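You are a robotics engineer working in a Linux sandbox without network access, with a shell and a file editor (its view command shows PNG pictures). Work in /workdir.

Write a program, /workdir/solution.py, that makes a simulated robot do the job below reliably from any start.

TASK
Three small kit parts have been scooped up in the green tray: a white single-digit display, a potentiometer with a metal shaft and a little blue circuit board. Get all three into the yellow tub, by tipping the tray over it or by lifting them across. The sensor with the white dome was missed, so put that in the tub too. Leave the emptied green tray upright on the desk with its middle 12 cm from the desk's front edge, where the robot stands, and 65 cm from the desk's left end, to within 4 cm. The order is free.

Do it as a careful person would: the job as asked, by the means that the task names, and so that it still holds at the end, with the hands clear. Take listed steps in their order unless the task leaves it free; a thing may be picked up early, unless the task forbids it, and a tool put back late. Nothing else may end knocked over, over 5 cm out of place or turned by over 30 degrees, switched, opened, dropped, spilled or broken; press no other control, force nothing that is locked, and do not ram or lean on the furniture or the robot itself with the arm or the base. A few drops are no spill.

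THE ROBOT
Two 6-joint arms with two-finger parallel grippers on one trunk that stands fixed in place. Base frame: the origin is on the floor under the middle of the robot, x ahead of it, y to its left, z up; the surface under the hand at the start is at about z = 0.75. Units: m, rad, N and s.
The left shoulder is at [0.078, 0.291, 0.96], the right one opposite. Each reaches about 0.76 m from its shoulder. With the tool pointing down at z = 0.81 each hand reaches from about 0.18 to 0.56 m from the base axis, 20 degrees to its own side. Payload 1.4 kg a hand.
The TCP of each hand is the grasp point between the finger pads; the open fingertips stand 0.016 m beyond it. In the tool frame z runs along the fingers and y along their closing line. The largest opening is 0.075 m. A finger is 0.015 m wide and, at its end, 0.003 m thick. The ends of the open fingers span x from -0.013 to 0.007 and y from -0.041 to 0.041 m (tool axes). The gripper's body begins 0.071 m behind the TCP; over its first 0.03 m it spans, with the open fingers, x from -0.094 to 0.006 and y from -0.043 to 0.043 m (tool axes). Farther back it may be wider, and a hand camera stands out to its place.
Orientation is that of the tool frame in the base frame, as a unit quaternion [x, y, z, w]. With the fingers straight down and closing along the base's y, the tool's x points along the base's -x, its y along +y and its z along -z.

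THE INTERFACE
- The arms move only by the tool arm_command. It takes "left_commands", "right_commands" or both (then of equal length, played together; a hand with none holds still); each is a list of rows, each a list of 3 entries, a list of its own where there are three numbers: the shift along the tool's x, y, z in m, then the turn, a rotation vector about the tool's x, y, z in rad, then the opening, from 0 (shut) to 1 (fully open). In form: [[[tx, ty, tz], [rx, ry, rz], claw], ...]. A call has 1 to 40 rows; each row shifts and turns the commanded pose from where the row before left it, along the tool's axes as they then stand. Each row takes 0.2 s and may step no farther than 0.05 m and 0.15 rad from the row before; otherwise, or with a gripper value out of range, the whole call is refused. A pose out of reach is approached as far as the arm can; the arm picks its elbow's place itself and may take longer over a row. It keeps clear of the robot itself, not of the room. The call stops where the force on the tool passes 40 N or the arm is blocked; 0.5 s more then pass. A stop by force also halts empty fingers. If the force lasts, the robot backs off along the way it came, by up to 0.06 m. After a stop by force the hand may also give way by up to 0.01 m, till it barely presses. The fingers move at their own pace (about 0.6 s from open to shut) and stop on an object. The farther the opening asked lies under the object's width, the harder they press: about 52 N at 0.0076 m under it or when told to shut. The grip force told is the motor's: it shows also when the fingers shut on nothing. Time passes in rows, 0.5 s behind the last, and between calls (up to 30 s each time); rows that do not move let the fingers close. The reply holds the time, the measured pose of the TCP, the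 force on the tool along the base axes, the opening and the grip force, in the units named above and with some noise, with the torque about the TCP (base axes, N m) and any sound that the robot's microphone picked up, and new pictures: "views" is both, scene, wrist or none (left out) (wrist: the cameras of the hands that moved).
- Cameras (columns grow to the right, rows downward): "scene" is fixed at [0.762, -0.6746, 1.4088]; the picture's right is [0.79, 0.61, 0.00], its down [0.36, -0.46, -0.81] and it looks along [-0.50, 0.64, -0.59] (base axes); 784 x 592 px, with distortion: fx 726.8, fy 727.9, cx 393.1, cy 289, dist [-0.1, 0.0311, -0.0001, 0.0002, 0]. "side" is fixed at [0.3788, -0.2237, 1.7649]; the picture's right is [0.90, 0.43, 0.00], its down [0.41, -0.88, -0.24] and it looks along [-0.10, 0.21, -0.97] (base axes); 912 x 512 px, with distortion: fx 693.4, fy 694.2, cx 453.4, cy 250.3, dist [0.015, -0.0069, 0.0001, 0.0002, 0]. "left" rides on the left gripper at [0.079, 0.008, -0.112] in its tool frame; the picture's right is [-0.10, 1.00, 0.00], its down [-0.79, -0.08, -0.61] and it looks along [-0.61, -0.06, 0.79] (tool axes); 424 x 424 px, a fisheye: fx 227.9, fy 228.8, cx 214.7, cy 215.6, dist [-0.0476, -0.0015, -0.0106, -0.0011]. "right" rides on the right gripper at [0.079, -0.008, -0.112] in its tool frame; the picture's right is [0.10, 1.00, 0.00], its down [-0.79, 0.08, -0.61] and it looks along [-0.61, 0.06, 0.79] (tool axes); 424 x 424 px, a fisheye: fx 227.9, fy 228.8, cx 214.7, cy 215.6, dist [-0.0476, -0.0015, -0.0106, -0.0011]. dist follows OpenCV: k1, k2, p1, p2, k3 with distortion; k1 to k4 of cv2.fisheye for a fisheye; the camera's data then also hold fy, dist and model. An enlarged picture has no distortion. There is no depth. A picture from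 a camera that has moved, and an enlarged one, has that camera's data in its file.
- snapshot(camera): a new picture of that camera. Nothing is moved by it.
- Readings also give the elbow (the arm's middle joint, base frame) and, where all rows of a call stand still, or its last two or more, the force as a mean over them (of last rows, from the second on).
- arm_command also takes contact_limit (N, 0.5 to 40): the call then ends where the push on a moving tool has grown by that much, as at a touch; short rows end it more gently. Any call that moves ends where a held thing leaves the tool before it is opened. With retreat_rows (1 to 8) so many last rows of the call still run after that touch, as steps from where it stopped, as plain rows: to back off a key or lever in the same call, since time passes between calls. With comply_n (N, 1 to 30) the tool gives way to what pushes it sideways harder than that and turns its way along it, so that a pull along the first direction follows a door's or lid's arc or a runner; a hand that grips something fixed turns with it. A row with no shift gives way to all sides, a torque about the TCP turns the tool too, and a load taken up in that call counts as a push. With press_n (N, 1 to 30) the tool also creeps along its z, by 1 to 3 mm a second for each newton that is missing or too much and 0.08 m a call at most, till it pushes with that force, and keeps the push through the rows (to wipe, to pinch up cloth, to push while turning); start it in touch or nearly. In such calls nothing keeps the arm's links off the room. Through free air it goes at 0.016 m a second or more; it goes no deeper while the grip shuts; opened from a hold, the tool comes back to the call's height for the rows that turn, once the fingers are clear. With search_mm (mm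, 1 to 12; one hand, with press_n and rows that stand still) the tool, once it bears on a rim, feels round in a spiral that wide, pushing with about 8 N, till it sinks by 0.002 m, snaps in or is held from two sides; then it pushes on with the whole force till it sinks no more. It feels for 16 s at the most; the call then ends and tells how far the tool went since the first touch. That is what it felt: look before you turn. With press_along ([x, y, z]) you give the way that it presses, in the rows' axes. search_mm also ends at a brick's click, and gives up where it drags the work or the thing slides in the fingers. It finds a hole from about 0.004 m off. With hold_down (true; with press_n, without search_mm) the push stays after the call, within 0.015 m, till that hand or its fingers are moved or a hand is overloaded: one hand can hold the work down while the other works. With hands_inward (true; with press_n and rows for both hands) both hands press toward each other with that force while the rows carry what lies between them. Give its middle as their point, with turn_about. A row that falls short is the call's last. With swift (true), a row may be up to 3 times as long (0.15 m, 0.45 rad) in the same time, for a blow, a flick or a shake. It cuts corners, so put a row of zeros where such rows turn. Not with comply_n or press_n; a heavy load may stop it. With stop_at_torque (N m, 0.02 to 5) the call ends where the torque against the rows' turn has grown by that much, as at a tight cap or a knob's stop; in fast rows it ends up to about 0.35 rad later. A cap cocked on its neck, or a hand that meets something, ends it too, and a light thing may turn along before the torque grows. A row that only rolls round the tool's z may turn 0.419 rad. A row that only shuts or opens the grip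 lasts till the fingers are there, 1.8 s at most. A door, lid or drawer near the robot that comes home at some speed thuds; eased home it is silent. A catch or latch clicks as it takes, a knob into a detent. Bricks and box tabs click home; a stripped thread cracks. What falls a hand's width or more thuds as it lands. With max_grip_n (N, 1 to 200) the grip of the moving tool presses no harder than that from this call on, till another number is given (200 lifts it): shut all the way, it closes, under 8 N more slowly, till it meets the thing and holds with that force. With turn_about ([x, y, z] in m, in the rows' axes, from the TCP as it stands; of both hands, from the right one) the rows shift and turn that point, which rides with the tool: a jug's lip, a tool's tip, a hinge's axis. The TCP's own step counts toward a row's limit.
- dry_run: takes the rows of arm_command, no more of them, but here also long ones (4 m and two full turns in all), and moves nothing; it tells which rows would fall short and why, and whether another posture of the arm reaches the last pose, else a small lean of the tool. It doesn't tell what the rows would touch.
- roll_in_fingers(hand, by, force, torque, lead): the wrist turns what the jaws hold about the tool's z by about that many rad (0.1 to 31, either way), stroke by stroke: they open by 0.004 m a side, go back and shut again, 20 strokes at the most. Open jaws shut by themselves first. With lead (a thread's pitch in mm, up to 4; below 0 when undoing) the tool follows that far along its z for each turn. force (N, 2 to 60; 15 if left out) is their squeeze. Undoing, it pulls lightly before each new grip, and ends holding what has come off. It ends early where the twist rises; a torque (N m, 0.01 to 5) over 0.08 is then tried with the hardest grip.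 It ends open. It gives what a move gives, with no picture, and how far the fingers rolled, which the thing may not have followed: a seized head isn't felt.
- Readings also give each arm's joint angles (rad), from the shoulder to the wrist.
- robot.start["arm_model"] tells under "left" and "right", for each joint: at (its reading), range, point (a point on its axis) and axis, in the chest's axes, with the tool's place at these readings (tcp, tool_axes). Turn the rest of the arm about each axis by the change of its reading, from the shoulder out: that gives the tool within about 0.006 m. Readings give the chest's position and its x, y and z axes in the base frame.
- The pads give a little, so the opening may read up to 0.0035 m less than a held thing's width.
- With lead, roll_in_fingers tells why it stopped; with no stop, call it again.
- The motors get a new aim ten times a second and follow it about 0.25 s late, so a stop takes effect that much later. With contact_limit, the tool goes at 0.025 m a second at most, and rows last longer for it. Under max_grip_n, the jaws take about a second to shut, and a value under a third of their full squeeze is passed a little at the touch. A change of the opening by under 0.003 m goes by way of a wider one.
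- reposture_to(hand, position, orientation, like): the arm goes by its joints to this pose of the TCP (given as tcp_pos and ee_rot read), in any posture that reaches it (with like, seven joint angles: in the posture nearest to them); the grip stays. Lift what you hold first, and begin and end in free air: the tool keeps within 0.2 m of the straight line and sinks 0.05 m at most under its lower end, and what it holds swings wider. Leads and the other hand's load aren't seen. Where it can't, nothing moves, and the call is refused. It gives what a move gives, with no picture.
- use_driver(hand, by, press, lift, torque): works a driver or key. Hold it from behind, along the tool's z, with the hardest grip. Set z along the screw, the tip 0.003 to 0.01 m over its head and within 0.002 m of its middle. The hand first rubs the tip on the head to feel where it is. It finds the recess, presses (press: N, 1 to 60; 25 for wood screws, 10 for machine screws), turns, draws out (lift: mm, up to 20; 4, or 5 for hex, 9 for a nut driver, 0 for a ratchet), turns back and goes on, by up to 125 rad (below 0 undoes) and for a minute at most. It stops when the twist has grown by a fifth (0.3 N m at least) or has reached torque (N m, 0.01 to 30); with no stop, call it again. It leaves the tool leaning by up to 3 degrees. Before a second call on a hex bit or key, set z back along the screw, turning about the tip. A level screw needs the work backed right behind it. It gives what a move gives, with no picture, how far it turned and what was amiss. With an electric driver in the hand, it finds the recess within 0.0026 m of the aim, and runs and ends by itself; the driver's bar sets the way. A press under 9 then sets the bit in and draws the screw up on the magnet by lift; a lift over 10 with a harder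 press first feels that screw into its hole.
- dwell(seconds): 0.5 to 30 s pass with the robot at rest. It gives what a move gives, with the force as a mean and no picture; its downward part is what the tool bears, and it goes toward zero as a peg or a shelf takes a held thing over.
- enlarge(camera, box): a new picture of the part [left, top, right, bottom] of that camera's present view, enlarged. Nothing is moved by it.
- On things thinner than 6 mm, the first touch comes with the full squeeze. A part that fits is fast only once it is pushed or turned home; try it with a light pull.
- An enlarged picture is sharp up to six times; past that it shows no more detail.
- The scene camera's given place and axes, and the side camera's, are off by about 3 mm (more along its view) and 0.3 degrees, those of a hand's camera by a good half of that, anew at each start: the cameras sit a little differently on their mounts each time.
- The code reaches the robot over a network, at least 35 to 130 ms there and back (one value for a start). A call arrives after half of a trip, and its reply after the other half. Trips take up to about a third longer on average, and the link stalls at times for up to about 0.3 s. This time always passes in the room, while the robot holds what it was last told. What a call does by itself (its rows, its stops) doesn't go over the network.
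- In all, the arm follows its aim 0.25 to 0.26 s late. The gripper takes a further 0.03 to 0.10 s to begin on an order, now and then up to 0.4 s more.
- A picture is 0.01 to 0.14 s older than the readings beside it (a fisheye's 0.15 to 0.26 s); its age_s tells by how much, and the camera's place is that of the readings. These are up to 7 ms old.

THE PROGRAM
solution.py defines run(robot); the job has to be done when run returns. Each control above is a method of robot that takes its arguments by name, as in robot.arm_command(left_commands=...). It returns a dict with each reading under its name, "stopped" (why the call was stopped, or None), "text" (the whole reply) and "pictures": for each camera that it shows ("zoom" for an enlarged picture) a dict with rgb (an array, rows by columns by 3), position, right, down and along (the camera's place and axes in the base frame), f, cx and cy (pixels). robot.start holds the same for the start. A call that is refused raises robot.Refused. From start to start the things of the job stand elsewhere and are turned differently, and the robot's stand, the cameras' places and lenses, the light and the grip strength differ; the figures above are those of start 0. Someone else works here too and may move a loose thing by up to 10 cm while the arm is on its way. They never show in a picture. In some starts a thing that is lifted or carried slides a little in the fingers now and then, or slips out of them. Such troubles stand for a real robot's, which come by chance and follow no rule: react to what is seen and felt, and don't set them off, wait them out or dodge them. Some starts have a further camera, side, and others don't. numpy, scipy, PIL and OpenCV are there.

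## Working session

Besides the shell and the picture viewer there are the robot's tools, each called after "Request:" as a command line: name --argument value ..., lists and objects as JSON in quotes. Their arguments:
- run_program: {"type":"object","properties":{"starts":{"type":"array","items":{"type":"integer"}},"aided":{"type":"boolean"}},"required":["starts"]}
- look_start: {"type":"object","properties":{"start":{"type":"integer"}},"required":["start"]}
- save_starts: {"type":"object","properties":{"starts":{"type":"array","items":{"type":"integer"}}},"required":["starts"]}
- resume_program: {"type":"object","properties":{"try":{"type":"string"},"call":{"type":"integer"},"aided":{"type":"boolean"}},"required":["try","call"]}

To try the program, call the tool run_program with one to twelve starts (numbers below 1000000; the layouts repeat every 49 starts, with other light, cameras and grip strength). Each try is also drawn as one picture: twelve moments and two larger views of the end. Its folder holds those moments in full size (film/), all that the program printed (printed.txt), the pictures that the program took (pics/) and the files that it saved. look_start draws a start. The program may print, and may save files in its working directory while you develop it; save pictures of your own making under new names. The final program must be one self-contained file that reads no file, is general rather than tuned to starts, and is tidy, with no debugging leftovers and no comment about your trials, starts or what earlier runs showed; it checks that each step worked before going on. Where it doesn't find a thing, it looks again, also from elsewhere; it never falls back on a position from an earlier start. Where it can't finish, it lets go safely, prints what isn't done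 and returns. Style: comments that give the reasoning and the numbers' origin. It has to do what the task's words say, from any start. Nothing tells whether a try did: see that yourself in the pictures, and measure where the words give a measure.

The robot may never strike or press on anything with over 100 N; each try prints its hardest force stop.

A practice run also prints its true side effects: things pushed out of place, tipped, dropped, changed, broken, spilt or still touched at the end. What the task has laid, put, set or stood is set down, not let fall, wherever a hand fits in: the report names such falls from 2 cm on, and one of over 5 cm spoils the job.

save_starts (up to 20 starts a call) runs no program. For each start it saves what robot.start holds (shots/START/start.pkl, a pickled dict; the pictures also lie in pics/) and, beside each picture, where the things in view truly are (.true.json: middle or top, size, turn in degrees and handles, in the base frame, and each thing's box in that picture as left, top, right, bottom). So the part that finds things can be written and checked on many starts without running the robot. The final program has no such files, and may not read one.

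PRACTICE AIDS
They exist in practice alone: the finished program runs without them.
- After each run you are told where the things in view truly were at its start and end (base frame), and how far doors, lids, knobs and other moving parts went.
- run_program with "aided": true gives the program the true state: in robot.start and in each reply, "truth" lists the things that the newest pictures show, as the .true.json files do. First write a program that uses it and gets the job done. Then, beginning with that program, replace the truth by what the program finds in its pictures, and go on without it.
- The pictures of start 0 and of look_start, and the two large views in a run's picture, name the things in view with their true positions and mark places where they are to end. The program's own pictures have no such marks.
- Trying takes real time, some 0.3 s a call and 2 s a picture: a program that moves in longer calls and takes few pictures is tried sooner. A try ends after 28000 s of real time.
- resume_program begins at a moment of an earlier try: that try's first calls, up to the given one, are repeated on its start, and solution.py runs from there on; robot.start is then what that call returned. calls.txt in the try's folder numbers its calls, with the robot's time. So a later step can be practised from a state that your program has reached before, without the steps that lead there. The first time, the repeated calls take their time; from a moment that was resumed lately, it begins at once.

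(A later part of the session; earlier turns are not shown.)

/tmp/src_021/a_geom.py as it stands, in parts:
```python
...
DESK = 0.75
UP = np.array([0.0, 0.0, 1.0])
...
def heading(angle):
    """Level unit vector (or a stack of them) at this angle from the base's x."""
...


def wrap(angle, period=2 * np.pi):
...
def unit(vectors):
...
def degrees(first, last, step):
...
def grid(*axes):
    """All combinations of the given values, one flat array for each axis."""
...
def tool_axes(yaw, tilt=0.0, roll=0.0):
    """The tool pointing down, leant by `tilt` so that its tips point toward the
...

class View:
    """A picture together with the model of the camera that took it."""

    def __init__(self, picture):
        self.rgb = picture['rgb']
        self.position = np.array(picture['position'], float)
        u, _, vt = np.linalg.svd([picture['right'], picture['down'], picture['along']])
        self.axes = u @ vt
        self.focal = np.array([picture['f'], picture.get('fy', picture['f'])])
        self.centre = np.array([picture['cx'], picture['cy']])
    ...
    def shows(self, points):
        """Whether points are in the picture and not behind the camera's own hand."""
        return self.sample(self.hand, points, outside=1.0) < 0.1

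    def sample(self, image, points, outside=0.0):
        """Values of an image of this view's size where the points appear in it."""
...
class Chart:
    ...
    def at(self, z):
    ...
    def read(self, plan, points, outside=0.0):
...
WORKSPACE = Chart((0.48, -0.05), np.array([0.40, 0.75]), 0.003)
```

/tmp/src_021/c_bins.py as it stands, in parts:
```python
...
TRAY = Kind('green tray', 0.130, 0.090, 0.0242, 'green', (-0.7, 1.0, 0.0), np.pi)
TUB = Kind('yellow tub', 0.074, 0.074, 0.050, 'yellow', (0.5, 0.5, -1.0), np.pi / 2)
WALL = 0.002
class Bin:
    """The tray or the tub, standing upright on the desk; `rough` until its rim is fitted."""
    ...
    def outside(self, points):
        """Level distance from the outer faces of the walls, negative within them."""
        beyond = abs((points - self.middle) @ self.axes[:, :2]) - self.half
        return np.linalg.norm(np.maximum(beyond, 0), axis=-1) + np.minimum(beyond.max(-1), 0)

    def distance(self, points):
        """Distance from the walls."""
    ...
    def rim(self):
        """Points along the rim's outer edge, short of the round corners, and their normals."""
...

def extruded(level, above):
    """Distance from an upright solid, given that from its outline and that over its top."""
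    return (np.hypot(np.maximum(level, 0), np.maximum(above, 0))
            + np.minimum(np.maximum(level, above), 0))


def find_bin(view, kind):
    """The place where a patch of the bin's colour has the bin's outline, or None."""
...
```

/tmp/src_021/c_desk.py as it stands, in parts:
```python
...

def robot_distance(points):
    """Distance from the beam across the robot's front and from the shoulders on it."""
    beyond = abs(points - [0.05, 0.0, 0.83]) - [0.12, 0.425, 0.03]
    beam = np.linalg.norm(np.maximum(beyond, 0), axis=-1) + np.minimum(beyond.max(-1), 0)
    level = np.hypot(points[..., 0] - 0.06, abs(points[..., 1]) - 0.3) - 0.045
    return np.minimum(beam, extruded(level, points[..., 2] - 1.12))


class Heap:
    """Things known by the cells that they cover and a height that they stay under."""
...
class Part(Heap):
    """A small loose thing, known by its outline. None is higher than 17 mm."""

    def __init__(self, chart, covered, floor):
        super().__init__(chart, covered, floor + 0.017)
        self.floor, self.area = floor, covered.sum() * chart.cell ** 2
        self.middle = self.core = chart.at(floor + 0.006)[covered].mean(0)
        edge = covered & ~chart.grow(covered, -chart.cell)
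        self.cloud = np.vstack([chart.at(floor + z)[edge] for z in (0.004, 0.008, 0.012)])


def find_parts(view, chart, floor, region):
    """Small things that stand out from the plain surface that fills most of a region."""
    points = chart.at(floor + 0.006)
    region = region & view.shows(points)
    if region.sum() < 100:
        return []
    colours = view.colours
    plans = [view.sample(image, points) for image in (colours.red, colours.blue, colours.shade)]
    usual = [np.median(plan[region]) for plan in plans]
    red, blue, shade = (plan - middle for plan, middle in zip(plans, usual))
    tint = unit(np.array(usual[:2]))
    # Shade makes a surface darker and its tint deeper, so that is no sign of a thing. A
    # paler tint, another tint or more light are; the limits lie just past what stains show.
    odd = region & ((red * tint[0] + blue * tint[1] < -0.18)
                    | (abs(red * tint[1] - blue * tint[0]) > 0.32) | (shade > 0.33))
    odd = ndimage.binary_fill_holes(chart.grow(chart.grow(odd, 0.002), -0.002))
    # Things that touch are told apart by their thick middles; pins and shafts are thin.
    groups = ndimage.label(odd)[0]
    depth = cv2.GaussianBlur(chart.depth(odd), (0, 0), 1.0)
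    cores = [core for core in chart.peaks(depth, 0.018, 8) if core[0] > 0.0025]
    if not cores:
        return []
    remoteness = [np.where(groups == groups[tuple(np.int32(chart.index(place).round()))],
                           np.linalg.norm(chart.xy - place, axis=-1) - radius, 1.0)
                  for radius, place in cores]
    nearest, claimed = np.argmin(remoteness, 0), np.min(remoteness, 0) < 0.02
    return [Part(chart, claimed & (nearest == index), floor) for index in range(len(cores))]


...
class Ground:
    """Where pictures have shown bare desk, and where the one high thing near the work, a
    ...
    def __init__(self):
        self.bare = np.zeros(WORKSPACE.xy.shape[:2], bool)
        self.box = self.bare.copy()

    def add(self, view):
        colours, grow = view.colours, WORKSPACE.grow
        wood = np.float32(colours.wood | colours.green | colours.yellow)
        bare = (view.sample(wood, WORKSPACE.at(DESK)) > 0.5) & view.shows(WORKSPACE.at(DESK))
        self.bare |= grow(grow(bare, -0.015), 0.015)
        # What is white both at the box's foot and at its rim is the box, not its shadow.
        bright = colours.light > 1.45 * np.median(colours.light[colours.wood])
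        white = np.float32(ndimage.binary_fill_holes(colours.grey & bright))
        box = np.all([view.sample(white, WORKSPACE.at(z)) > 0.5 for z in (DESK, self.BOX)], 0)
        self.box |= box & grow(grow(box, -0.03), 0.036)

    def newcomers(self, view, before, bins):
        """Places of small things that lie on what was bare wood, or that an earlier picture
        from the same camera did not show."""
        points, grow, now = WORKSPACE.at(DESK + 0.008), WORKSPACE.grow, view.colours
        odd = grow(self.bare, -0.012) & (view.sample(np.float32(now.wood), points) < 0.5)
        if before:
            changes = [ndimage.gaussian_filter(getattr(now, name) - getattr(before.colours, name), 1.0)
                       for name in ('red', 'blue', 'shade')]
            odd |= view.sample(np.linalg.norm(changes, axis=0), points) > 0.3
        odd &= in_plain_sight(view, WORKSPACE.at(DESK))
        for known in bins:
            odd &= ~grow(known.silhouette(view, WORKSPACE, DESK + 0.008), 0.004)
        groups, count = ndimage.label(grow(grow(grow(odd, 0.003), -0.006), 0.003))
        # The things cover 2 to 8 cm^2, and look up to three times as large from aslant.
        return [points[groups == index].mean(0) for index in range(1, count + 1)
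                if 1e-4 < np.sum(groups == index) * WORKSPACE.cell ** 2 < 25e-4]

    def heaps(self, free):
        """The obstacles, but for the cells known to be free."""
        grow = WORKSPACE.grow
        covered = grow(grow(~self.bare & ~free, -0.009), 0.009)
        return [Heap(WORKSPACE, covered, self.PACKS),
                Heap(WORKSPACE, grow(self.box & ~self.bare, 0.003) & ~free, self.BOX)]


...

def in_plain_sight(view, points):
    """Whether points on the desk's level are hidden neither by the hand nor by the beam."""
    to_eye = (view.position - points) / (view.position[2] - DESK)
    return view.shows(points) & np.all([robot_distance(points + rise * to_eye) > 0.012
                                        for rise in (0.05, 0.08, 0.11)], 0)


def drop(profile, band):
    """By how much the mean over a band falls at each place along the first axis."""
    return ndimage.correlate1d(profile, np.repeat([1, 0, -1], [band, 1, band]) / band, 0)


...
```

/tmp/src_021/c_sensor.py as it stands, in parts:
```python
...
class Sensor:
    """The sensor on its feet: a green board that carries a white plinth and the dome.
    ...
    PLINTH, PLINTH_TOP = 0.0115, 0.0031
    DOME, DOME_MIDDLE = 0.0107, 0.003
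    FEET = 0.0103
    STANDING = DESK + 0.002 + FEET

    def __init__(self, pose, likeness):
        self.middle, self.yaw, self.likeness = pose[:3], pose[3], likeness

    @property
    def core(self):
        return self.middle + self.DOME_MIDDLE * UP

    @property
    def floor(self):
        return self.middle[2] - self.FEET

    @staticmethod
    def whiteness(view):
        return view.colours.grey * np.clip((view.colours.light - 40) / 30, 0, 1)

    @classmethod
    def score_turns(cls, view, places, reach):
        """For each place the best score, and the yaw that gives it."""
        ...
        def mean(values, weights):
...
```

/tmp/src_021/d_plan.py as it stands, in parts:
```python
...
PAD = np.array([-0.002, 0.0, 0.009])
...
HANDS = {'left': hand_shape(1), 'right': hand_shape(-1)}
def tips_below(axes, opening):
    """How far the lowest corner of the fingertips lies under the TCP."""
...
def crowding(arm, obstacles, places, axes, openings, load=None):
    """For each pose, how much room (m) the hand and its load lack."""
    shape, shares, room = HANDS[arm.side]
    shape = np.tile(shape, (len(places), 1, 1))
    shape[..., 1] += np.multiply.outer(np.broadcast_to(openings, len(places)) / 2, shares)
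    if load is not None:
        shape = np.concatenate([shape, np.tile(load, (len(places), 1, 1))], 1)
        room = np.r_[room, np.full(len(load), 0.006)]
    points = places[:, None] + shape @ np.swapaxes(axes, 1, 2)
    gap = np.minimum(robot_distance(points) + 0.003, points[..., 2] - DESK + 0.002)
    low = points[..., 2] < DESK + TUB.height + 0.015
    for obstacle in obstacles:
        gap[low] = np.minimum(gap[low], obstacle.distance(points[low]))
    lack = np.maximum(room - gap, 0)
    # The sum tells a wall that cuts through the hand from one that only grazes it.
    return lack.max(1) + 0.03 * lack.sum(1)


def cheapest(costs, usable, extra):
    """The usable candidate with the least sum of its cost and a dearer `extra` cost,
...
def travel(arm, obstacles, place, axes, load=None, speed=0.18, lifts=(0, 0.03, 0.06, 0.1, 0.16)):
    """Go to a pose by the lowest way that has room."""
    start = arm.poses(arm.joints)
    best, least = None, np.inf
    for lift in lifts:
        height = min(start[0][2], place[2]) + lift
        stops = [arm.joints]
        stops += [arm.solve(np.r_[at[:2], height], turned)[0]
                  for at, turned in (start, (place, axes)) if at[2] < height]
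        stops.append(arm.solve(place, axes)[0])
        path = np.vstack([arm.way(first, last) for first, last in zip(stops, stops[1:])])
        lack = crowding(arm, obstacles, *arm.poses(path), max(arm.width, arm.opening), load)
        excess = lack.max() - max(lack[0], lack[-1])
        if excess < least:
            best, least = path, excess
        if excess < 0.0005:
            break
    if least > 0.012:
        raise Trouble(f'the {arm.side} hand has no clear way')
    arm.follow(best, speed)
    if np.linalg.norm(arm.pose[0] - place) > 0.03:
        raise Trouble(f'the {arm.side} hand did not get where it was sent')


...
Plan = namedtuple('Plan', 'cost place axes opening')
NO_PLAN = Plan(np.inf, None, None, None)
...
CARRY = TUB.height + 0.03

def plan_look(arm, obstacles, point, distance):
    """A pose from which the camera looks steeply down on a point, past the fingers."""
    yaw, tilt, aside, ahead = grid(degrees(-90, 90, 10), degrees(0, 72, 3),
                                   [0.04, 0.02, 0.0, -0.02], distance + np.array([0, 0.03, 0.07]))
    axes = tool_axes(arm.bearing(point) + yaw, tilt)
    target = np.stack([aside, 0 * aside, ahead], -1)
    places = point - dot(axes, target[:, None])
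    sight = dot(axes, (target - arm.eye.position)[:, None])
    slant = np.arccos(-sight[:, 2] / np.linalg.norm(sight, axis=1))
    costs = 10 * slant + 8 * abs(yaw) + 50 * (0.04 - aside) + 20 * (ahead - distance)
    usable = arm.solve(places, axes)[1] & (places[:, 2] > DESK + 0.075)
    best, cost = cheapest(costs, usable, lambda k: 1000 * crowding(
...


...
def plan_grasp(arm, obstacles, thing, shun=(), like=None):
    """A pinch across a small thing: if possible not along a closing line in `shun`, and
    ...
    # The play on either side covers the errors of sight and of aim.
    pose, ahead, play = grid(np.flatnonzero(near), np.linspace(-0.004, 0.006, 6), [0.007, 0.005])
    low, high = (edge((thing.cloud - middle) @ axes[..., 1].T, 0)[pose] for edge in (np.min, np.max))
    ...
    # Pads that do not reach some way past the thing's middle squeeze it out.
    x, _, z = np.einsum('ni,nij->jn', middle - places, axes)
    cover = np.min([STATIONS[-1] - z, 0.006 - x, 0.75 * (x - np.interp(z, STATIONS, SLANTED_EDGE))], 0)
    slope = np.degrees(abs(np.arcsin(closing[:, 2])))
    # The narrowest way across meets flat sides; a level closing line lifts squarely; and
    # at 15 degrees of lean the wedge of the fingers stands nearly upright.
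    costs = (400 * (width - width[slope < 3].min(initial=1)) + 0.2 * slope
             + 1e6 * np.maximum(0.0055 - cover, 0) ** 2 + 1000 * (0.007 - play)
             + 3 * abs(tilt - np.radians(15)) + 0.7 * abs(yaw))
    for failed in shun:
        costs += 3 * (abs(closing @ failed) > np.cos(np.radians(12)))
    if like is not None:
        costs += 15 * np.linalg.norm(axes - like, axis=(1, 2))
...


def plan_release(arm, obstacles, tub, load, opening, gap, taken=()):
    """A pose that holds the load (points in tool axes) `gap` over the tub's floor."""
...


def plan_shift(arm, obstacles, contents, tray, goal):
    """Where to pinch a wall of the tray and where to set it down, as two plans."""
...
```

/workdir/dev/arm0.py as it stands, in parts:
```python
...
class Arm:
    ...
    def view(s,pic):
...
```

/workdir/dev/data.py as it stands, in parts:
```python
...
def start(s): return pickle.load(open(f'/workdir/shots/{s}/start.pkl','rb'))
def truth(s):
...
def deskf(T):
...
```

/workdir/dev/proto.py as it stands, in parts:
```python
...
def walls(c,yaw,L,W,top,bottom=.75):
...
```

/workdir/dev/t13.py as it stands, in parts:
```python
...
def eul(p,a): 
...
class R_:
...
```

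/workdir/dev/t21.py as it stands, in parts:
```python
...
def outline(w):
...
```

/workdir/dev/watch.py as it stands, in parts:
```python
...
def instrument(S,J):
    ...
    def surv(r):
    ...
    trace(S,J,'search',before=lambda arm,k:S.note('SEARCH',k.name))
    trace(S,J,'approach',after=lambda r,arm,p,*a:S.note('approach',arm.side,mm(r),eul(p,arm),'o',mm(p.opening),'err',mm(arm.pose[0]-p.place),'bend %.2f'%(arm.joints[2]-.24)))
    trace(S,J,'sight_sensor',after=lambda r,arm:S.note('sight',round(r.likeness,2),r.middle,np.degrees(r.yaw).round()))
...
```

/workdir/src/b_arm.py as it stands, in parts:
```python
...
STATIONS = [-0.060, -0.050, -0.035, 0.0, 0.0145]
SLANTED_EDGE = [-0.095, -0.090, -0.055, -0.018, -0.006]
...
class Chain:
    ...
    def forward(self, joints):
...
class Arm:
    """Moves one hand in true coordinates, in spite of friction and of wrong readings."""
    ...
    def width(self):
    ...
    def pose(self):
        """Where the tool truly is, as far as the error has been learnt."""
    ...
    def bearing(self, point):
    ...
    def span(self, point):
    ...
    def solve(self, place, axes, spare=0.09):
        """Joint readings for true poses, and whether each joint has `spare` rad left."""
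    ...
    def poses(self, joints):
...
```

View /tmp/a.png

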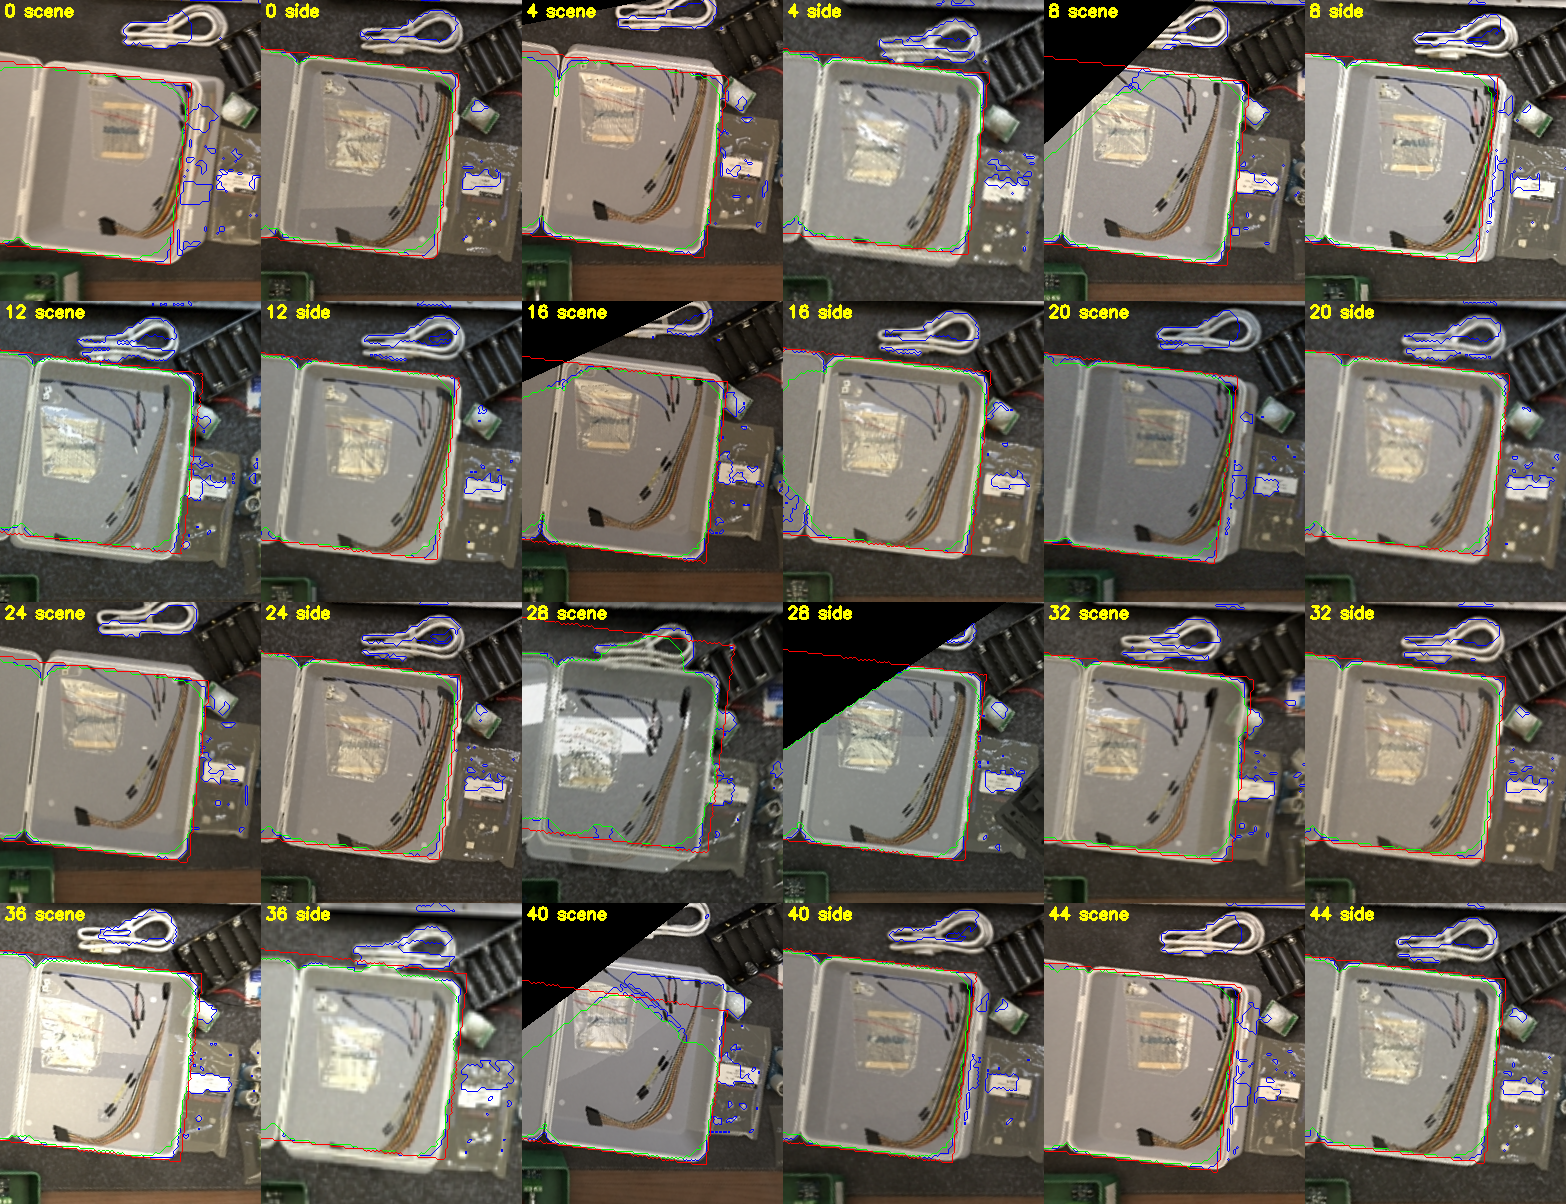

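```bash
cd /workdir/src; python - <<'E'
def sub(f,a,b):
    s=open(f).read(); assert s.count(a)==1,(f,a,s.count(a)); open(f,'w').write(s.replace(a,b))
# ---- geometry: the robot's own body, and what it hides
sub('c_bins.py','''def extruded(level, above):
    """Distance from an upright solid, given that from its outline and that over its top."""
    return (np.hypot(np.maximum(level, 0), np.maximum(above, 0))
            + np.minimum(np.maximum(level, above), 0))


''','')
sub('c_desk.py','''def robot_distance(points):
    """Distance from the beam across the robot's front and from the shoulders on it."""
    beyond = abs(points - [0.05, 0.0, 0.83]) - [0.12, 0.425, 0.03]
    beam = np.linalg.norm(np.maximum(beyond, 0), axis=-1) + np.minimum(beyond.max(-1), 0)
    level = np.hypot(points[..., 0] - 0.06, abs(points[..., 1]) - 0.3) - 0.045
    return np.minimum(beam, extruded(level, points[..., 2] - 1.12))


''','')
sub('a_geom.py','''class View:
''','''def box_distance(offsets, half):
    """Distance from a rectangle or a box round the origin, negative within it."""
    beyond = abs(offsets) - half
    return np.linalg.norm(np.maximum(beyond, 0), axis=-1) + np.minimum(beyond.max(-1), 0)


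def extruded(level, above):
    """Distance from an upright solid, given that from its outline and that over its top."""
    return (np.hypot(np.maximum(level, 0), np.maximum(above, 0))
            + np.minimum(np.maximum(level, above), 0))


def robot_distance(points):
    """Distance from the beam across the robot's front and from the shoulders on it, as
    pictures of the robot show them."""
    beam = box_distance(points - [0.05, 0.0, 0.83], [0.12, 0.425, 0.03])
    level = np.hypot(points[..., 0] - 0.06, abs(points[..., 1]) - 0.3) - 0.052
    return np.minimum(beam, extruded(level, points[..., 2] - 1.12))


def past_beam(eye, points):
    """Whether the lines of sight to points on the desk pass the beam by 1 cm."""
    rays = (eye - points) / (eye - points)[..., 2:]
    return np.all([robot_distance(points + rays * (z - points[..., 2:])) > 0.01
                   for z in (0.80, 0.83, 0.86)], 0)


class View:
''')
sub('a_geom.py','''        """Whether points are in the picture and not behind the camera's own hand."""
        return self.sample(self.hand, points, outside=1.0) < 0.1
''','''        """Whether points are in the picture, behind neither the hand nor the beam."""
        return (self.sample(self.hand, points, outside=1.0) < 0.1) & past_beam(self.position, points)
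''')
sub('c_bins.py','''        beyond = abs((points - self.middle) @ self.axes[:, :2]) - self.half
        return np.linalg.norm(np.maximum(beyond, 0), axis=-1) + np.minimum(beyond.max(-1), 0)
''','''        return box_distance((points - self.middle) @ self.axes[:, :2], self.half)
''')
s=open('c_desk.py').read()
a=s.index('def in_plain_sight'); b=s.index('def drop(')
s=s[:a]+s[b:]; s=s.replace('in_plain_sight(view, ','view.shows(')
open('c_desk.py','w').write(s)
# ---- parts
sub('c_desk.py','''    """A small loose thing, known by its outline. None is higher than 17 mm."""

    def __init__(self, chart, covered, floor):
        super().__init__(chart, covered, floor + 0.017)
        self.floor, self.area = floor, covered.sum() * chart.cell ** 2
        self.middle = self.core = chart.at(floor + 0.006)[covered].mean(0)
''','''    """A small loose thing, known by its outline and its shades. None is over 17 mm high."""

    def __init__(self, chart, covered, floor, shade):
        super().__init__(chart, covered, floor + 0.017)
        self.floor, self.area = floor, covered.sum() * chart.cell ** 2
        cells = chart.at(floor + 0.006)[covered]
        self.middle = cells.mean(0)
        # Each part is brightest where it is most solid: the display's body, the
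        # potentiometer's can, the terminal block on the thin board.
        self.core = np.average(cells, 0, np.clip(shade[covered], 0.03, 1))
        self.slack = np.zeros(3)
        # Their edges run square to each other, so four times their angle is alike for all.
        slopes = (ndimage.sobel(shade, 0) + 1j * ndimage.sobel(shade, 1))[chart.grow(covered, 0.002)]
        self.yaw = np.angle(np.sum(abs(slopes) ** 2 * np.exp(4j * np.angle(slopes)))) / 4
''')
sub('c_desk.py','''    return [Part(chart, claimed & (nearest == index), floor) for index in range(len(cores))]''',
'''    return [Part(chart, claimed & (nearest == index), floor, shade) for index in range(len(cores))]''')
# ---- the kit box
sub('c_desk.py','''        self.box = self.bare.copy()
''','''        self.box = np.zeros_like(self.bare, np.uint8)
''')
sub('c_desk.py','''        # What is white both at the box's foot and at its rim is the box, not its shadow.
        bright = colours.light > 1.45 * np.median(colours.light[colours.wood])
        white = np.float32(ndimage.binary_fill_holes(colours.grey & bright))
        box = np.all([view.sample(white, WORKSPACE.at(z)) > 0.5 for z in (DESK, self.BOX)], 0)
        self.box |= box & grow(grow(box, -0.03), 0.036)
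''','''
    def add_box(self, view):
        """The box stands where a wide patch is white both at its foot and at its rim."""
        colours, grow = view.colours, WORKSPACE.grow
        bright = colours.light > 1.45 * np.median(colours.light[colours.wood])
        white = np.float32(ndimage.binary_fill_holes(colours.grey & bright))
        box = np.all([view.sample(white, WORKSPACE.at(z)) > 0.5 for z in (DESK, self.BOX)], 0)
        patches, count = ndimage.label(grow(grow(box & ~self.bare, -0.03), 0.03))
        for index in range(1, count + 1):
            corners = cv2.boxPoints(cv2.minAreaRect(np.argwhere(patches.T == index)))
            cv2.fillConvexPoly(self.box, np.int32(corners * 16), 1, shift=4)
''')
sub('c_desk.py','''        return [Heap(WORKSPACE, covered, self.PACKS),
                Heap(WORKSPACE, grow(self.box & ~self.bare, 0.003) & ~free, self.BOX)]''',
'''        return [Heap(WORKSPACE, covered, self.PACKS), Heap(WORKSPACE, (self.box > 0) & ~self.bare, self.BOX)]''')
sub('c_sensor.py','''    @property
    def floor(self):''','''    @property
    def slack(self):
        """How far the pads may sit from the core either way: the long sides are flat."""
        return 0.005 * heading(self.yaw + np.pi / 2)

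    @property
    def floor(self):''')
# ---- plans
sub('d_plan.py','''    points = places[:, None] + shape @ np.swapaxes(axes, 1, 2)
    gap = np.minimum(robot_distance(points) + 0.003, points[..., 2] - DESK + 0.002)
''','''    points, as_read = (at[:, None] + shape @ np.swapaxes(turned, 1, 2) for at, turned in (
        (places, axes), arm.chain.forward(arm.solve(places, axes)[0])))
    # Going by its own readings, the robot will not bring a hand within 10 to 14 mm of itself.
    gap = np.minimum(robot_distance(as_read) - 0.008, points[..., 2] - DESK + 0.002)
''')
sub('d_plan.py','''    if np.linalg.norm(arm.pose[0] - place) > 0.03:''','''    if np.linalg.norm(arm.pose[0] - arm.poses(best[-1])[0]) > 0.03:''')
sub('d_plan.py','''    costs = 10 * slant + 8 * abs(yaw) + 50 * (0.04 - aside) + 20 * (ahead - distance)
''','''    around = point + 0.04 * heading(degrees(0, 345, 15))
    hidden = 1 - past_beam((point - sight)[:, None], around).mean(1)
    costs = 10 * slant + 8 * abs(yaw) + 50 * (0.04 - aside) + 20 * (ahead - distance) + 50 * hidden
''')
sub('d_plan.py','''np.linspace(-0.004, 0.006, 6), [0.007, 0.005])''','''np.linspace(-0.008, 0.004, 7), [0.007, 0.005])''')
sub('d_plan.py','''    x, _, z = np.einsum('ni,nij->jn', middle - places, axes)
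''','''    slid = np.clip((places + axes @ PAD - middle) @ unit(thing.slack) / 0.005, -1, 1)
    x, _, z = np.einsum('ni,nij->jn', middle + slid[:, None] * thing.slack - places, axes)
''')
sub('d_plan.py','''    # The narrowest way across meets flat sides; a level closing line lifts squarely; and
    # at 15 degrees of lean the wedge of the fingers stands nearly upright.
    costs = (400 * (width - width[slope < 3].min(initial=1)) + 0.2 * slope
             + 1e6 * np.maximum(0.0055 - cover, 0) ** 2 + 1000 * (0.007 - play)
''','''    askew = np.degrees(abs(wrap(np.arctan2(closing[:, 1], closing[:, 0]) - thing.yaw, np.pi / 2)))
    # Pads hold best on flat sides and with a level closing line; the less they reach past
    # a thing, the less they can meet; at 15 degrees of lean their wedge stands upright.
    costs = (250 * (width - width[slope < 3].min(initial=1)) + 0.12 * askew + 0.2 * slope
             + 1e6 * np.maximum(0.0055 - cover, 0) ** 2 + 1000 * (0.007 - play) + 150 * (ahead + 0.008)
''')
s=open('d_plan.py').read()
a=s.index('def plan_release'); b=s.index('def plan_shift')
s=s[:a]+'''def plan_release(arm, obstacles, tub, load, opening, taken=(), shun=()):
    """A pose that holds the load (points in tool axes) just over the tub's floor, away
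    from the spots that are `taken` and, if possible, from the closing lines in `shun`."""
    # Where things lie already, the load stays a little higher, so as not to press on them.
    yaw, tilt, along, across, gap = grid(degrees(-105, 105, 7.5), degrees(-15, 50, 5),
                                         np.linspace(-0.02, 0.02, 9), np.linspace(-0.01, 0.01, 5),
                                         [0.013, 0.017] if taken else [0.007, 0.015])
    costs = 3 * abs(tilt - np.radians(15)) + 0.7 * abs(yaw) + 300 * (gap - gap.min())
    yaw = yaw + arm.bearing(tub.middle)
    axes = tool_axes(yaw, tilt)
    spots = tub.middle + heading(yaw) * along[:, None] + axes[..., 1] * across[:, None]
    places = spots - axes @ load.mean(0)
    below = np.maximum(-(axes[:, 2] @ load.T).min(1), tips_below(axes, opening))
    places[:, 2] = DESK + WALL + gap + below
    for spot in taken or [tub.middle]:
        costs += 100 * np.maximum(0.025 - np.linalg.norm(spots - spot, axis=1), 0)
    costs += shunned(axes, shun)
    usable = arm.solve(places, axes)[1] & arm.solve(places + (CARRY - gap[:, None]) * UP, axes)[1]
    # The fingers are made wider than they are, to keep them well off the walls.
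    best, cost = cheapest(costs, usable, lambda k: 1000 * crowding(
        arm, obstacles, places[k], axes[k], opening + 0.004, load))
    return NO_PLAN if best is None else Plan(cost, places[best], axes[best], opening)


'''+s[b:]
s=s.replace('''    for failed in shun:
        costs += 3 * (abs(closing @ failed) > np.cos(np.radians(12)))
''','''    costs += shunned(axes, shun)
''').replace('''def plan_look(arm''','''def shunned(axes, shun):
    """The cost of trying again along closing lines that have failed."""
    return sum(3 * (abs(axes[..., 1] @ failed) > np.cos(np.radians(12))) for failed in shun)


def plan_look(arm''')
open('d_plan.py','w').write(s)
E
cd ../dev; cat > t57.py <<'E'
from t13 import *
import warnings; warnings.simplefilter('ignore')
for s in map(int,sys.argv[1:]):
    t0=time.time();st=start(s);T=truth(s);f=deskf(T); y0=np.radians(T['desk']['yaw']+90)
    tub=Bin(TUB,T['spent cell tub']['c'],np.radians(T['spent cell tub']['yaw'])); t2=Bin(TRAY,f(.28,.1),y0+np.pi/2*0)
    G=Ground(); v=View(st['pictures']['scene']); G.add(v); G.add_box(v)
    ob=G.heaps(tub.outside(WORKSPACE.at(0))<.008)+[tub,t2]
    load=PAD + 0.012 * np.vstack([np.eye(3), -np.eye(3)])
    for side in('left','right'):
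        a=Arm(R_(st),side); t0=time.time(); r=plan_release(a,ob,tub,load,.033,[tub.middle+.01]); t1=time.time()-t0
        l=plan_look(a,ob,tub.middle,.09)
        if r.place is None: print(s,side,'none'); continue
        eye=l.place+l.axes@a.eye.position
        print('%2d'%s,side[0],eul(r,a),((r.place+r.axes@PAD-tub.middle)*1000).round(),'lack %.1f'%(1000*crowding(a,ob,r.place[None],r.axes[None],.037,load)[0]),'elbow %.2f'%a.solve(r.place,r.axes)[0][2],'%.0fs'%t1,'| look',eul(l,a),'rim seen %.2f'%past_beam(eye,tub.rim()[0]).mean())
E
python t57.py 6 14 16 41 28 39 42 0 26 12
```

```text
 6 l  12.6 y -68 t 50 r   0 [  2. -11. -25.] lack 9.9 elbow 0.78 1s | look  21.0 y   0 t 24 r   0 rim seen 0.70
 6 r   3.8 y -39 t  0 r   0 [ -5.   1. -23.] lack 2.0 elbow 2.65 1s | look  16.5 y   0 t  0 r   0 rim seen 0.69
14 l   8.8 y  76 t  5 r   0 [ -5.  -5. -23.] lack 7.2 elbow 0.97 1s | look  19.5 y   0 t 15 r   0 rim seen 0.70
14 r   7.2 y -47 t  5 r   0 [ -5.   0. -23.] lack 5.6 elbow 2.60 1s | look  16.5 y   0 t  0 r   0 rim seen 0.70
16 l   2.0 y  69 t  0 r   0 [-10.   1. -23.] lack 0.3 elbow 1.01 1s | look  19.5 y   0 t 15 r   0 rim seen 0.72
16 r   2.0 y -47 t  5 r   0 [ -5.   0. -23.] lack 0.5 elbow 2.55 1s | look  16.5 y   0 t  0 r   0 rim seen 0.72
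41 l  19.7 y -68 t 45 r   0 [  2. -11. -25.] lack 17.2 elbow 0.98 1s | look  20.5 y   0 t 21 r   0 rim seen 0.66
41 r   6.9 y -31 t  5 r   0 [ -5.  -0. -23.] lack 5.5 elbow 2.70 1s | look  17.4 y   0 t  0 r   0 rim seen 0.64
28 l   4.6 y -15 t 25 r   0 [  0.  -5. -20.] lack 2.2 elbow 1.09 2s | look   6.1 y   0 t 24 r   0 rim seen 1.00
28 r   2.3 y  23 t  5 r   0 [ -3.  -4. -23.] lack 1.2 elbow 2.61 1s | look   2.0 y   0 t  0 r   0 rim seen 1.00
39 l   5.1 y  76 t  0 r   0 [-10.  -0. -23.] lack 3.4 elbow 0.94 1s | look  19.4 y   0 t 15 r   0 rim seen 0.70
39 r   4.0 y -48 t  0 r   0 [-10.   0. -23.] lack 2.6 elbow 2.55 1s | look  16.5 y   0 t  0 r   0 rim seen 0.70
42 l   1.3 y -22 t 15 r  -0 [  0.  -5. -23.] lack 0.6 elbow 1.56 1s | look   3.0 y   0 t  6 r   0 rim seen 1.00
42 r   2.0 y  39 t  5 r  -0 [ -1. -10. -23.] lack 1.0 elbow 2.35 1s | look   1.9 y   0 t  0 r   0 rim seen 1.00
 0 l   1.4 y  -7 t 15 r   0 [  2.  -5. -23.] lack 0.7 elbow 1.26 1s | look   4.0 y   0 t 12 r   0 rim seen 1.00
 0 r   1.0 y -16 t  5 r  -0 [ -9.  -4. -23.] lack 0.3 elbow 2.25 0s | look   2.0 y   0 t  0 r   0 rim seen 1.00
26 l   4.2 y   0 t 30 r   0 [ 11. -11. -21.] lack 2.0 elbow 0.85 1s | look   7.2 y   0 t 30 r   0 rim seen 1.00
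26 r   1.0 y  23 t  5 r  -0 [ -7.  -7. -23.] lack 0.2 elbow 1.32 1s | look   2.9 y   0 t  6 r   0 rim seen 1.00
12 l   1.5 y  39 t  5 r   0 [-10.   1. -23.] lack 0.4 elbow 1.40 1s | look   3.0 y   0 t  6 r   0 rim seen 1.00
12 r   1.0 y  39 t  5 r   0 [ -2. -10. -23.] lack 0.0 elbow 1.53 1s | look   2.5 y   0 t  3 r   0 rim seen 1.00
```

```bash
cd /workdir/dev; sed -i 's/grid(degrees(-90, 90, 10), degrees(0, 72, 3),/grid(degrees(-90, 90, 10), degrees(-21, 72, 3),/' ../src/d_plan.py; python t57.py 6 14 41 0 | cut -d'|' -f2; cat > t23.py <<'E'
from t13 import *
import warnings; warnings.simplefilter('ignore')
for s in map(int,sys.argv[1:]):
  for cam in('scene','side'):
    t0=time.time();st=start(s);T=truth(s);f=deskf(T); a=Arm(R_(st),'right'); y0=np.radians(T['desk']['yaw']+90)
    S=Sensor(np.r_[f(.619,-.107,.7623),y0+np.radians(-34)],1); G=Ground(); v=View(st['pictures'][cam]); G.add(v);G.add_box(v)
    ob=G.heaps(np.linalg.norm((WORKSPACE.at(0)-S.middle)[...,:2],axis=-1)<.029)
    gs=plan_grasp(a,ob,S)
    H,sh,_=HANDS['right']; H=H.copy(); H[:,1]+=sh*gs.opening/2; pts=H@gs.axes.T+gs.place; cam_z=pts[H[:,0]>.06][:,2].min()
    loc=(pts-S.middle)@rot(UP*y0); low=pts[:,2]<.79; wall=(.0225-np.tan(np.radians(7))*loc[:,0]-loc[:,1])[low&(loc[:,0]>-.17)].min()
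    hold=((np.array([.021,-.007])-loc[:,:2])@heading(np.radians(29))[:2])[pts[:,2]<.769].min()
    print('%2d'%s,cam[:2],'span %.3f'%a.span(S.middle),'box at %.0f'%(1000*ob[1].distance(S.middle[None])[0]),eul(gs,a),'o%.0f'%(gs.opening*1000),'%.0fs'%(time.time()-t0),((S.core-gs.place)@gs.axes*1000).round(1),'cam %.3f wall %.0f holder %.0f'%(cam_z,wall*1000,hold*1000),'bend %.2f'%(a.solve(gs.place,gs.axes)[0][2]-.24))
E
python t23.py 0 3 8 11 1 7 22 28 12 20 2 4 5
```

```text
 look  21.0 y   0 t 24 r   0 rim seen 0.70
 look  15.0 y 180 t 12 r-180 rim seen 0.70
 look  19.5 y   0 t 15 r   0 rim seen 0.70
 look  15.0 y-180 t 12 r-180 rim seen 0.70
 look  20.5 y   0 t 21 r   0 rim seen 0.66
 look  15.1 y-180 t 12 r-180 rim seen 0.68
 look   4.0 y   0 t 12 r   0 rim seen 1.00
 look   0.4 y 180 t 12 r-180 rim seen 1.00
 0 sc span 0.592 box at 30   3.2 y  38 t 30 r  -0 o38 0s [-1.5 -0.   5.8] cam 0.818 wall -2 holder -4 bend 0.41
 0 si span 0.592 box at 24   4.3 y  45 t 36 r  10 o38 0s [-0.3  0.3  7.9] cam 0.804 wall 3 holder -3 bend 0.47
 3 sc span 0.639 box at 22   5.1 y  38 t 42 r   0 o38 0s [-4.7 -0.   9. ] cam 0.787 wall 6 holder 1 bend 0.28
 3 si span 0.639 box at 24   5.1 y  38 t 42 r   0 o38 0s [-4.7 -0.   9. ] cam 0.787 wall 6 holder 1 bend 0.28
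 8 sc span 0.721 box at 15  32.2 y  15 t 56 r -25 o35 1s [ 0.4 -1.5 15.8] cam 0.763 wall 7 holder 11 bend 0.28
 8 si span 0.721 box at 28  30.4 y  15 t 56 r -25 o35 1s [ 0.4 -1.5 15.8] cam 0.763 wall 7 holder 11 bend 0.28
11 sc span 0.721 box at 28  30.5 y  15 t 56 r -25 o35 1s [ 0.4 -1.5 15.8] cam 0.763 wall 7 holder 11 bend 0.28
11 si span 0.721 box at 25  30.5 y  15 t 56 r -25 o35 1s [ 0.4 -1.5 15.8] cam 0.763 wall 7 holder 11 bend 0.28
 1 sc span 0.702 box at 33  15.9 y  23 t 53 r -15 o39 1s [-2.  -0.6 14. ] cam 0.764 wall 7 holder 7 bend 0.26
 1 si span 0.702 box at 22  15.9 y  23 t 53 r -15 o39 1s [-2.  -0.6 14. ] cam 0.764 wall 7 holder 7 bend 0.26
 7 sc span 0.687 box at 27  12.5 y  31 t 52 r -10 o39 1s [-3.3 -0.4 13. ] cam 0.764 wall 8 holder 7 bend 0.30
 7 si span 0.687 box at 25  12.5 y  31 t 52 r -10 o39 1s [-3.3 -0.4 13. ] cam 0.764 wall 8 holder 7 bend 0.30
22 sc span 0.676 box at 23   7.8 y  23 t 46 r  -5 o40 1s [-5.  -0.2 11.7] cam 0.778 wall 6 holder 4 bend 0.26
22 si span 0.676 box at 20   7.8 y  23 t 46 r  -5 o40 0s [-5.  -0.2 11.7] cam 0.778 wall 6 holder 4 bend 0.26
28 sc span 0.430 box at 14   7.9 y  46 t 39 r   5 o34 1s [-7.2  0.2 12.1] cam 0.796 wall 11 holder 5 bend 1.77
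28 si span 0.430 box at 19   5.8 y  46 t 30 r   5 o38 1s [-8.   0.1 10.6] cam 0.819 wall 6 holder 4 bend 1.64
12 sc span 0.585 box at 19   5.0 y  15 t 39 r   5 o38 0s [-4.1  0.2  9.6] cam 0.796 wall 7 holder 0 bend 1.07
12 si span 0.585 box at 24   3.8 y  15 t 36 r   5 o38 0s [-2.6  0.2  8.2] cam 0.803 wall 4 holder -2 bend 0.96
20 sc span 0.585 box at 27   3.1 y  15 t 27 r   5 o38 0s [-2.9  0.1  7.3] cam 0.826 wall -1 holder -2 bend 0.58
20 si span 0.585 box at 18   5.5 y  15 t 42 r   5 o38 1s [-3.9  0.2  9.9] cam 0.788 wall 8 holder 0 bend 1.15
 2 sc span 0.591 box at 24   4.2 y  45 t 36 r  10 o38 0s [-0.3  0.3  7.9] cam 0.804 wall 3 holder -3 bend 0.47
 2 si span 0.591 box at 23   5.1 y  45 t 36 r  10 o38 0s [-2.   0.3  9. ] cam 0.804 wall 5 holder -2 bend 0.49
 4 sc span 0.639 box at 16   7.5 y  38 t 47 r  -5 o39 1s [-4.9 -0.2 11.7] cam 0.775 wall 10 holder 2 bend 0.61
 4 si span 0.639 box at 16   7.5 y  38 t 47 r  -5 o39 1s [-4.9 -0.2 11.7] cam 0.775 wall 10 holder 2 bend 0.61
 5 sc span 0.656 box at 27   4.6 y  30 t 44 r  -5 o38 0s [-0.9 -0.2  7.3] cam 0.783 wall 2 holder -3 bend 0.27
 5 si span 0.656 box at 16   6.7 y  31 t 47 r  -5 o38 0s [-4.9 -0.2 11.7] cam 0.775 wall 9 holder 3 bend 0.54
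```

```bash
cd /workdir/src; python - <<'E'
def sub(f,a,b):
    s=open(f).read(); assert s.count(a)==1,(f,a,s.count(a)); open(f,'w').write(s.replace(a,b))
sub('d_plan.py','''    slid = np.clip((places + axes @ PAD - middle) @ unit(thing.slack) / 0.005, -1, 1)
    x, _, z = np.einsum('ni,nij->jn', middle + slid[:, None] * thing.slack - places, axes)
    cover = np.min([STATIONS[-1] - z, 0.006 - x, 0.75 * (x - np.interp(z, STATIONS, SLANTED_EDGE))], 0)
''','''    cores = middle + np.linspace(-1, 1, 5)[:, None, None] * thing.slack
    x, _, z = np.einsum('kni,nij->jkn', cores - places, axes)
    cover = np.min([STATIONS[-1] - z, 0.006 - x, 0.75 * (x - np.interp(z, STATIONS, SLANTED_EDGE))], 0).max(0)
''')
sub('d_plan.py','''    costs = 10 * slant + 8 * abs(yaw) + 50 * (0.04 - aside) + 20 * (ahead - distance) + 50 * hidden
''','''    costs = (10 * abs(slant - 0.2) + 8 * abs(yaw) + abs(tilt) + 50 * (0.04 - aside)
             + 20 * (ahead - distance) + 50 * hidden)
''')
sub('d_plan.py','''    hidden = 1 - past_beam''','''    hidden = 1 - past_beam''')
E
cd ../dev; python t57.py 6 14 41 0 | cut -d'|' -f2;python t23.py 0 3 8 1 7 28 12 20 5
```

```text
 look  19.5 y   0 t 24 r   0 rim seen 0.70
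 look  14.7 y   0 t  0 r   0 rim seen 0.69
 look  17.7 y   0 t 15 r   0 rim seen 0.70
 look  14.7 y   0 t  0 r   0 rim seen 0.70
 look  18.9 y   0 t 21 r   0 rim seen 0.66
 look  15.1 y-180 t 21 r-180 rim seen 0.68
 look   2.2 y   0 t 12 r   0 rim seen 1.00
 look   0.0 y   0 t  0 r   0 rim seen 1.00
 0 sc span 0.592 box at 30   3.2 y  38 t 30 r  -0 o38 0s [-1.5 -0.   5.8] cam 0.818 wall -2 holder -4 bend 0.41
 0 si span 0.592 box at 24   4.3 y  45 t 36 r  10 o38 0s [-0.3  0.3  7.9] cam 0.804 wall 3 holder -3 bend 0.47
 3 sc span 0.639 box at 22   5.1 y  38 t 42 r   0 o38 0s [-4.7 -0.   9. ] cam 0.787 wall 6 holder 1 bend 0.28
 3 si span 0.639 box at 24   5.1 y  38 t 42 r   0 o38 0s [-4.7 -0.   9. ] cam 0.787 wall 6 holder 1 bend 0.28
 8 sc span 0.721 box at 15  27.0 y  15 t 56 r -25 o35 1s [ 0.4 -1.5 15.8] cam 0.763 wall 7 holder 11 bend 0.28
 8 si span 0.721 box at 28  25.2 y  15 t 56 r -25 o35 1s [ 0.4 -1.5 15.8] cam 0.763 wall 7 holder 11 bend 0.28
 1 sc span 0.702 box at 33  13.2 y  23 t 53 r -15 o39 1s [-2.  -0.6 14. ] cam 0.764 wall 7 holder 7 bend 0.26
 1 si span 0.702 box at 22  13.2 y  23 t 53 r -15 o39 1s [-2.  -0.6 14. ] cam 0.764 wall 7 holder 7 bend 0.26
 7 sc span 0.687 box at 27  10.6 y  31 t 51 r -15 o38 1s [-2.5 -0.6 13.8] cam 0.769 wall 9 holder 6 bend 0.29
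 7 si span 0.687 box at 25  10.6 y  31 t 51 r -15 o38 1s [-2.5 -0.6 13.8] cam 0.769 wall 9 holder 6 bend 0.29
28 sc span 0.430 box at 14   7.9 y  46 t 39 r   5 o34 1s [-7.2  0.2 12.1] cam 0.796 wall 11 holder 5 bend 1.77
28 si span 0.430 box at 19   5.8 y  46 t 30 r   5 o38 1s [-8.   0.1 10.6] cam 0.819 wall 6 holder 4 bend 1.64
12 sc span 0.585 box at 19   5.0 y  15 t 39 r   5 o38 0s [-4.1  0.2  9.6] cam 0.796 wall 7 holder 0 bend 1.07
12 si span 0.585 box at 24   3.8 y  15 t 36 r   5 o38 0s [-2.6  0.2  8.2] cam 0.803 wall 4 holder -2 bend 0.96
20 sc span 0.585 box at 27   3.1 y  15 t 27 r   5 o38 0s [-2.9  0.1  7.3] cam 0.826 wall -1 holder -2 bend 0.58
20 si span 0.585 box at 18   5.5 y  15 t 42 r   5 o38 1s [-3.9  0.2  9.9] cam 0.788 wall 8 holder 0 bend 1.15
 5 sc span 0.656 box at 27   4.6 y  30 t 44 r  -5 o38 0s [-0.9 -0.2  7.3] cam 0.783 wall 2 holder -3 bend 0.27
 5 si span 0.656 box at 16   6.7 y  31 t 47 r  -5 o38 1s [-4.9 -0.2 11.7] cam 0.775 wall 9 holder 3 bend 0.54
```

```bash
cd /workdir/dev; sed -i 's/axis=-1)<.029)/axis=-1)<.035)/' t23.py; python t23.py 0 3 8 1 7 28 12 20 5
```

```text
 0 sc span 0.592 box at 30   1.6 y  38 t 30 r  -0 o38 0s [-8.5 -0.   9.8] cam 0.818 wall 5 holder 3 bend 0.51
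 0 si span 0.592 box at 24   1.6 y  38 t 30 r  -0 o38 0s [-8.5 -0.   9.8] cam 0.818 wall 5 holder 3 bend 0.51
 3 sc span 0.639 box at 22   2.3 y  38 t 42 r   0 o38 0s [-7.7 -0.  11.6] cam 0.787 wall 9 holder 4 bend 0.35
 3 si span 0.639 box at 24   2.3 y  38 t 42 r   0 o38 0s [-7.7 -0.  11.6] cam 0.787 wall 9 holder 4 bend 0.35
 8 sc span 0.721 box at 15  26.6 y  15 t 56 r -25 o35 1s [ 0.4 -1.5 15.8] cam 0.763 wall 7 holder 11 bend 0.28
 8 si span 0.721 box at 28  24.9 y  15 t 56 r -25 o35 1s [ 0.4 -1.5 15.8] cam 0.763 wall 7 holder 11 bend 0.28
 1 sc span 0.702 box at 33  11.3 y  15 t 51 r -15 o42 1s [-2.1 -0.6 14.1] cam 0.770 wall 2 holder 10 bend 0.25
 1 si span 0.702 box at 22  12.8 y  23 t 53 r -15 o39 1s [-2.  -0.6 14. ] cam 0.764 wall 7 holder 7 bend 0.26
 7 sc span 0.687 box at 27   7.9 y  23 t 49 r -10 o42 0s [-3.5 -0.4 13. ] cam 0.772 wall 3 holder 7 bend 0.29
 7 si span 0.687 box at 25   7.9 y  23 t 49 r -10 o42 0s [-3.5 -0.4 13. ] cam 0.772 wall 3 holder 7 bend 0.29
28 sc span 0.430 box at 14   4.1 y  46 t 46 r   5 o38 1s [-6.4  0.2 13.1] cam 0.777 wall 12 holder 4 bend 1.85
28 si span 0.430 box at 19   2.6 y  46 t 36 r   5 o38 0s [-7.5  0.2 11.7] cam 0.803 wall 10 holder 4 bend 1.73
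12 sc span 0.585 box at 19   2.2 y  15 t 36 r   5 o38 0s [-7.5  0.2 11.7] cam 0.803 wall 9 holder 4 bend 1.01
12 si span 0.585 box at 24   1.7 y  15 t 27 r   5 o38 0s [-8.2  0.1 10. ] cam 0.826 wall 4 holder 4 bend 0.66
20 sc span 0.585 box at 27   1.5 y   8 t 24 r  -5 o38 0s [-8.4 -0.1  9.4] cam 0.834 wall 0 holder 3 bend 0.53
20 si span 0.585 box at 18   2.6 y  15 t 42 r   5 o38 0s [-6.9  0.2 12.6] cam 0.788 wall 11 holder 4 bend 1.18
 5 sc span 0.656 box at 27   2.8 y  31 t 44 r  -5 o38 0s [-6.6 -0.2 12.8] cam 0.783 wall 9 holder 5 bend 0.41
 5 si span 0.656 box at 16   3.1 y  38 t 47 r  -0 o39 0s [-7.3 -0.  12.2] cam 0.774 wall 13 holder 3 bend 0.30
```

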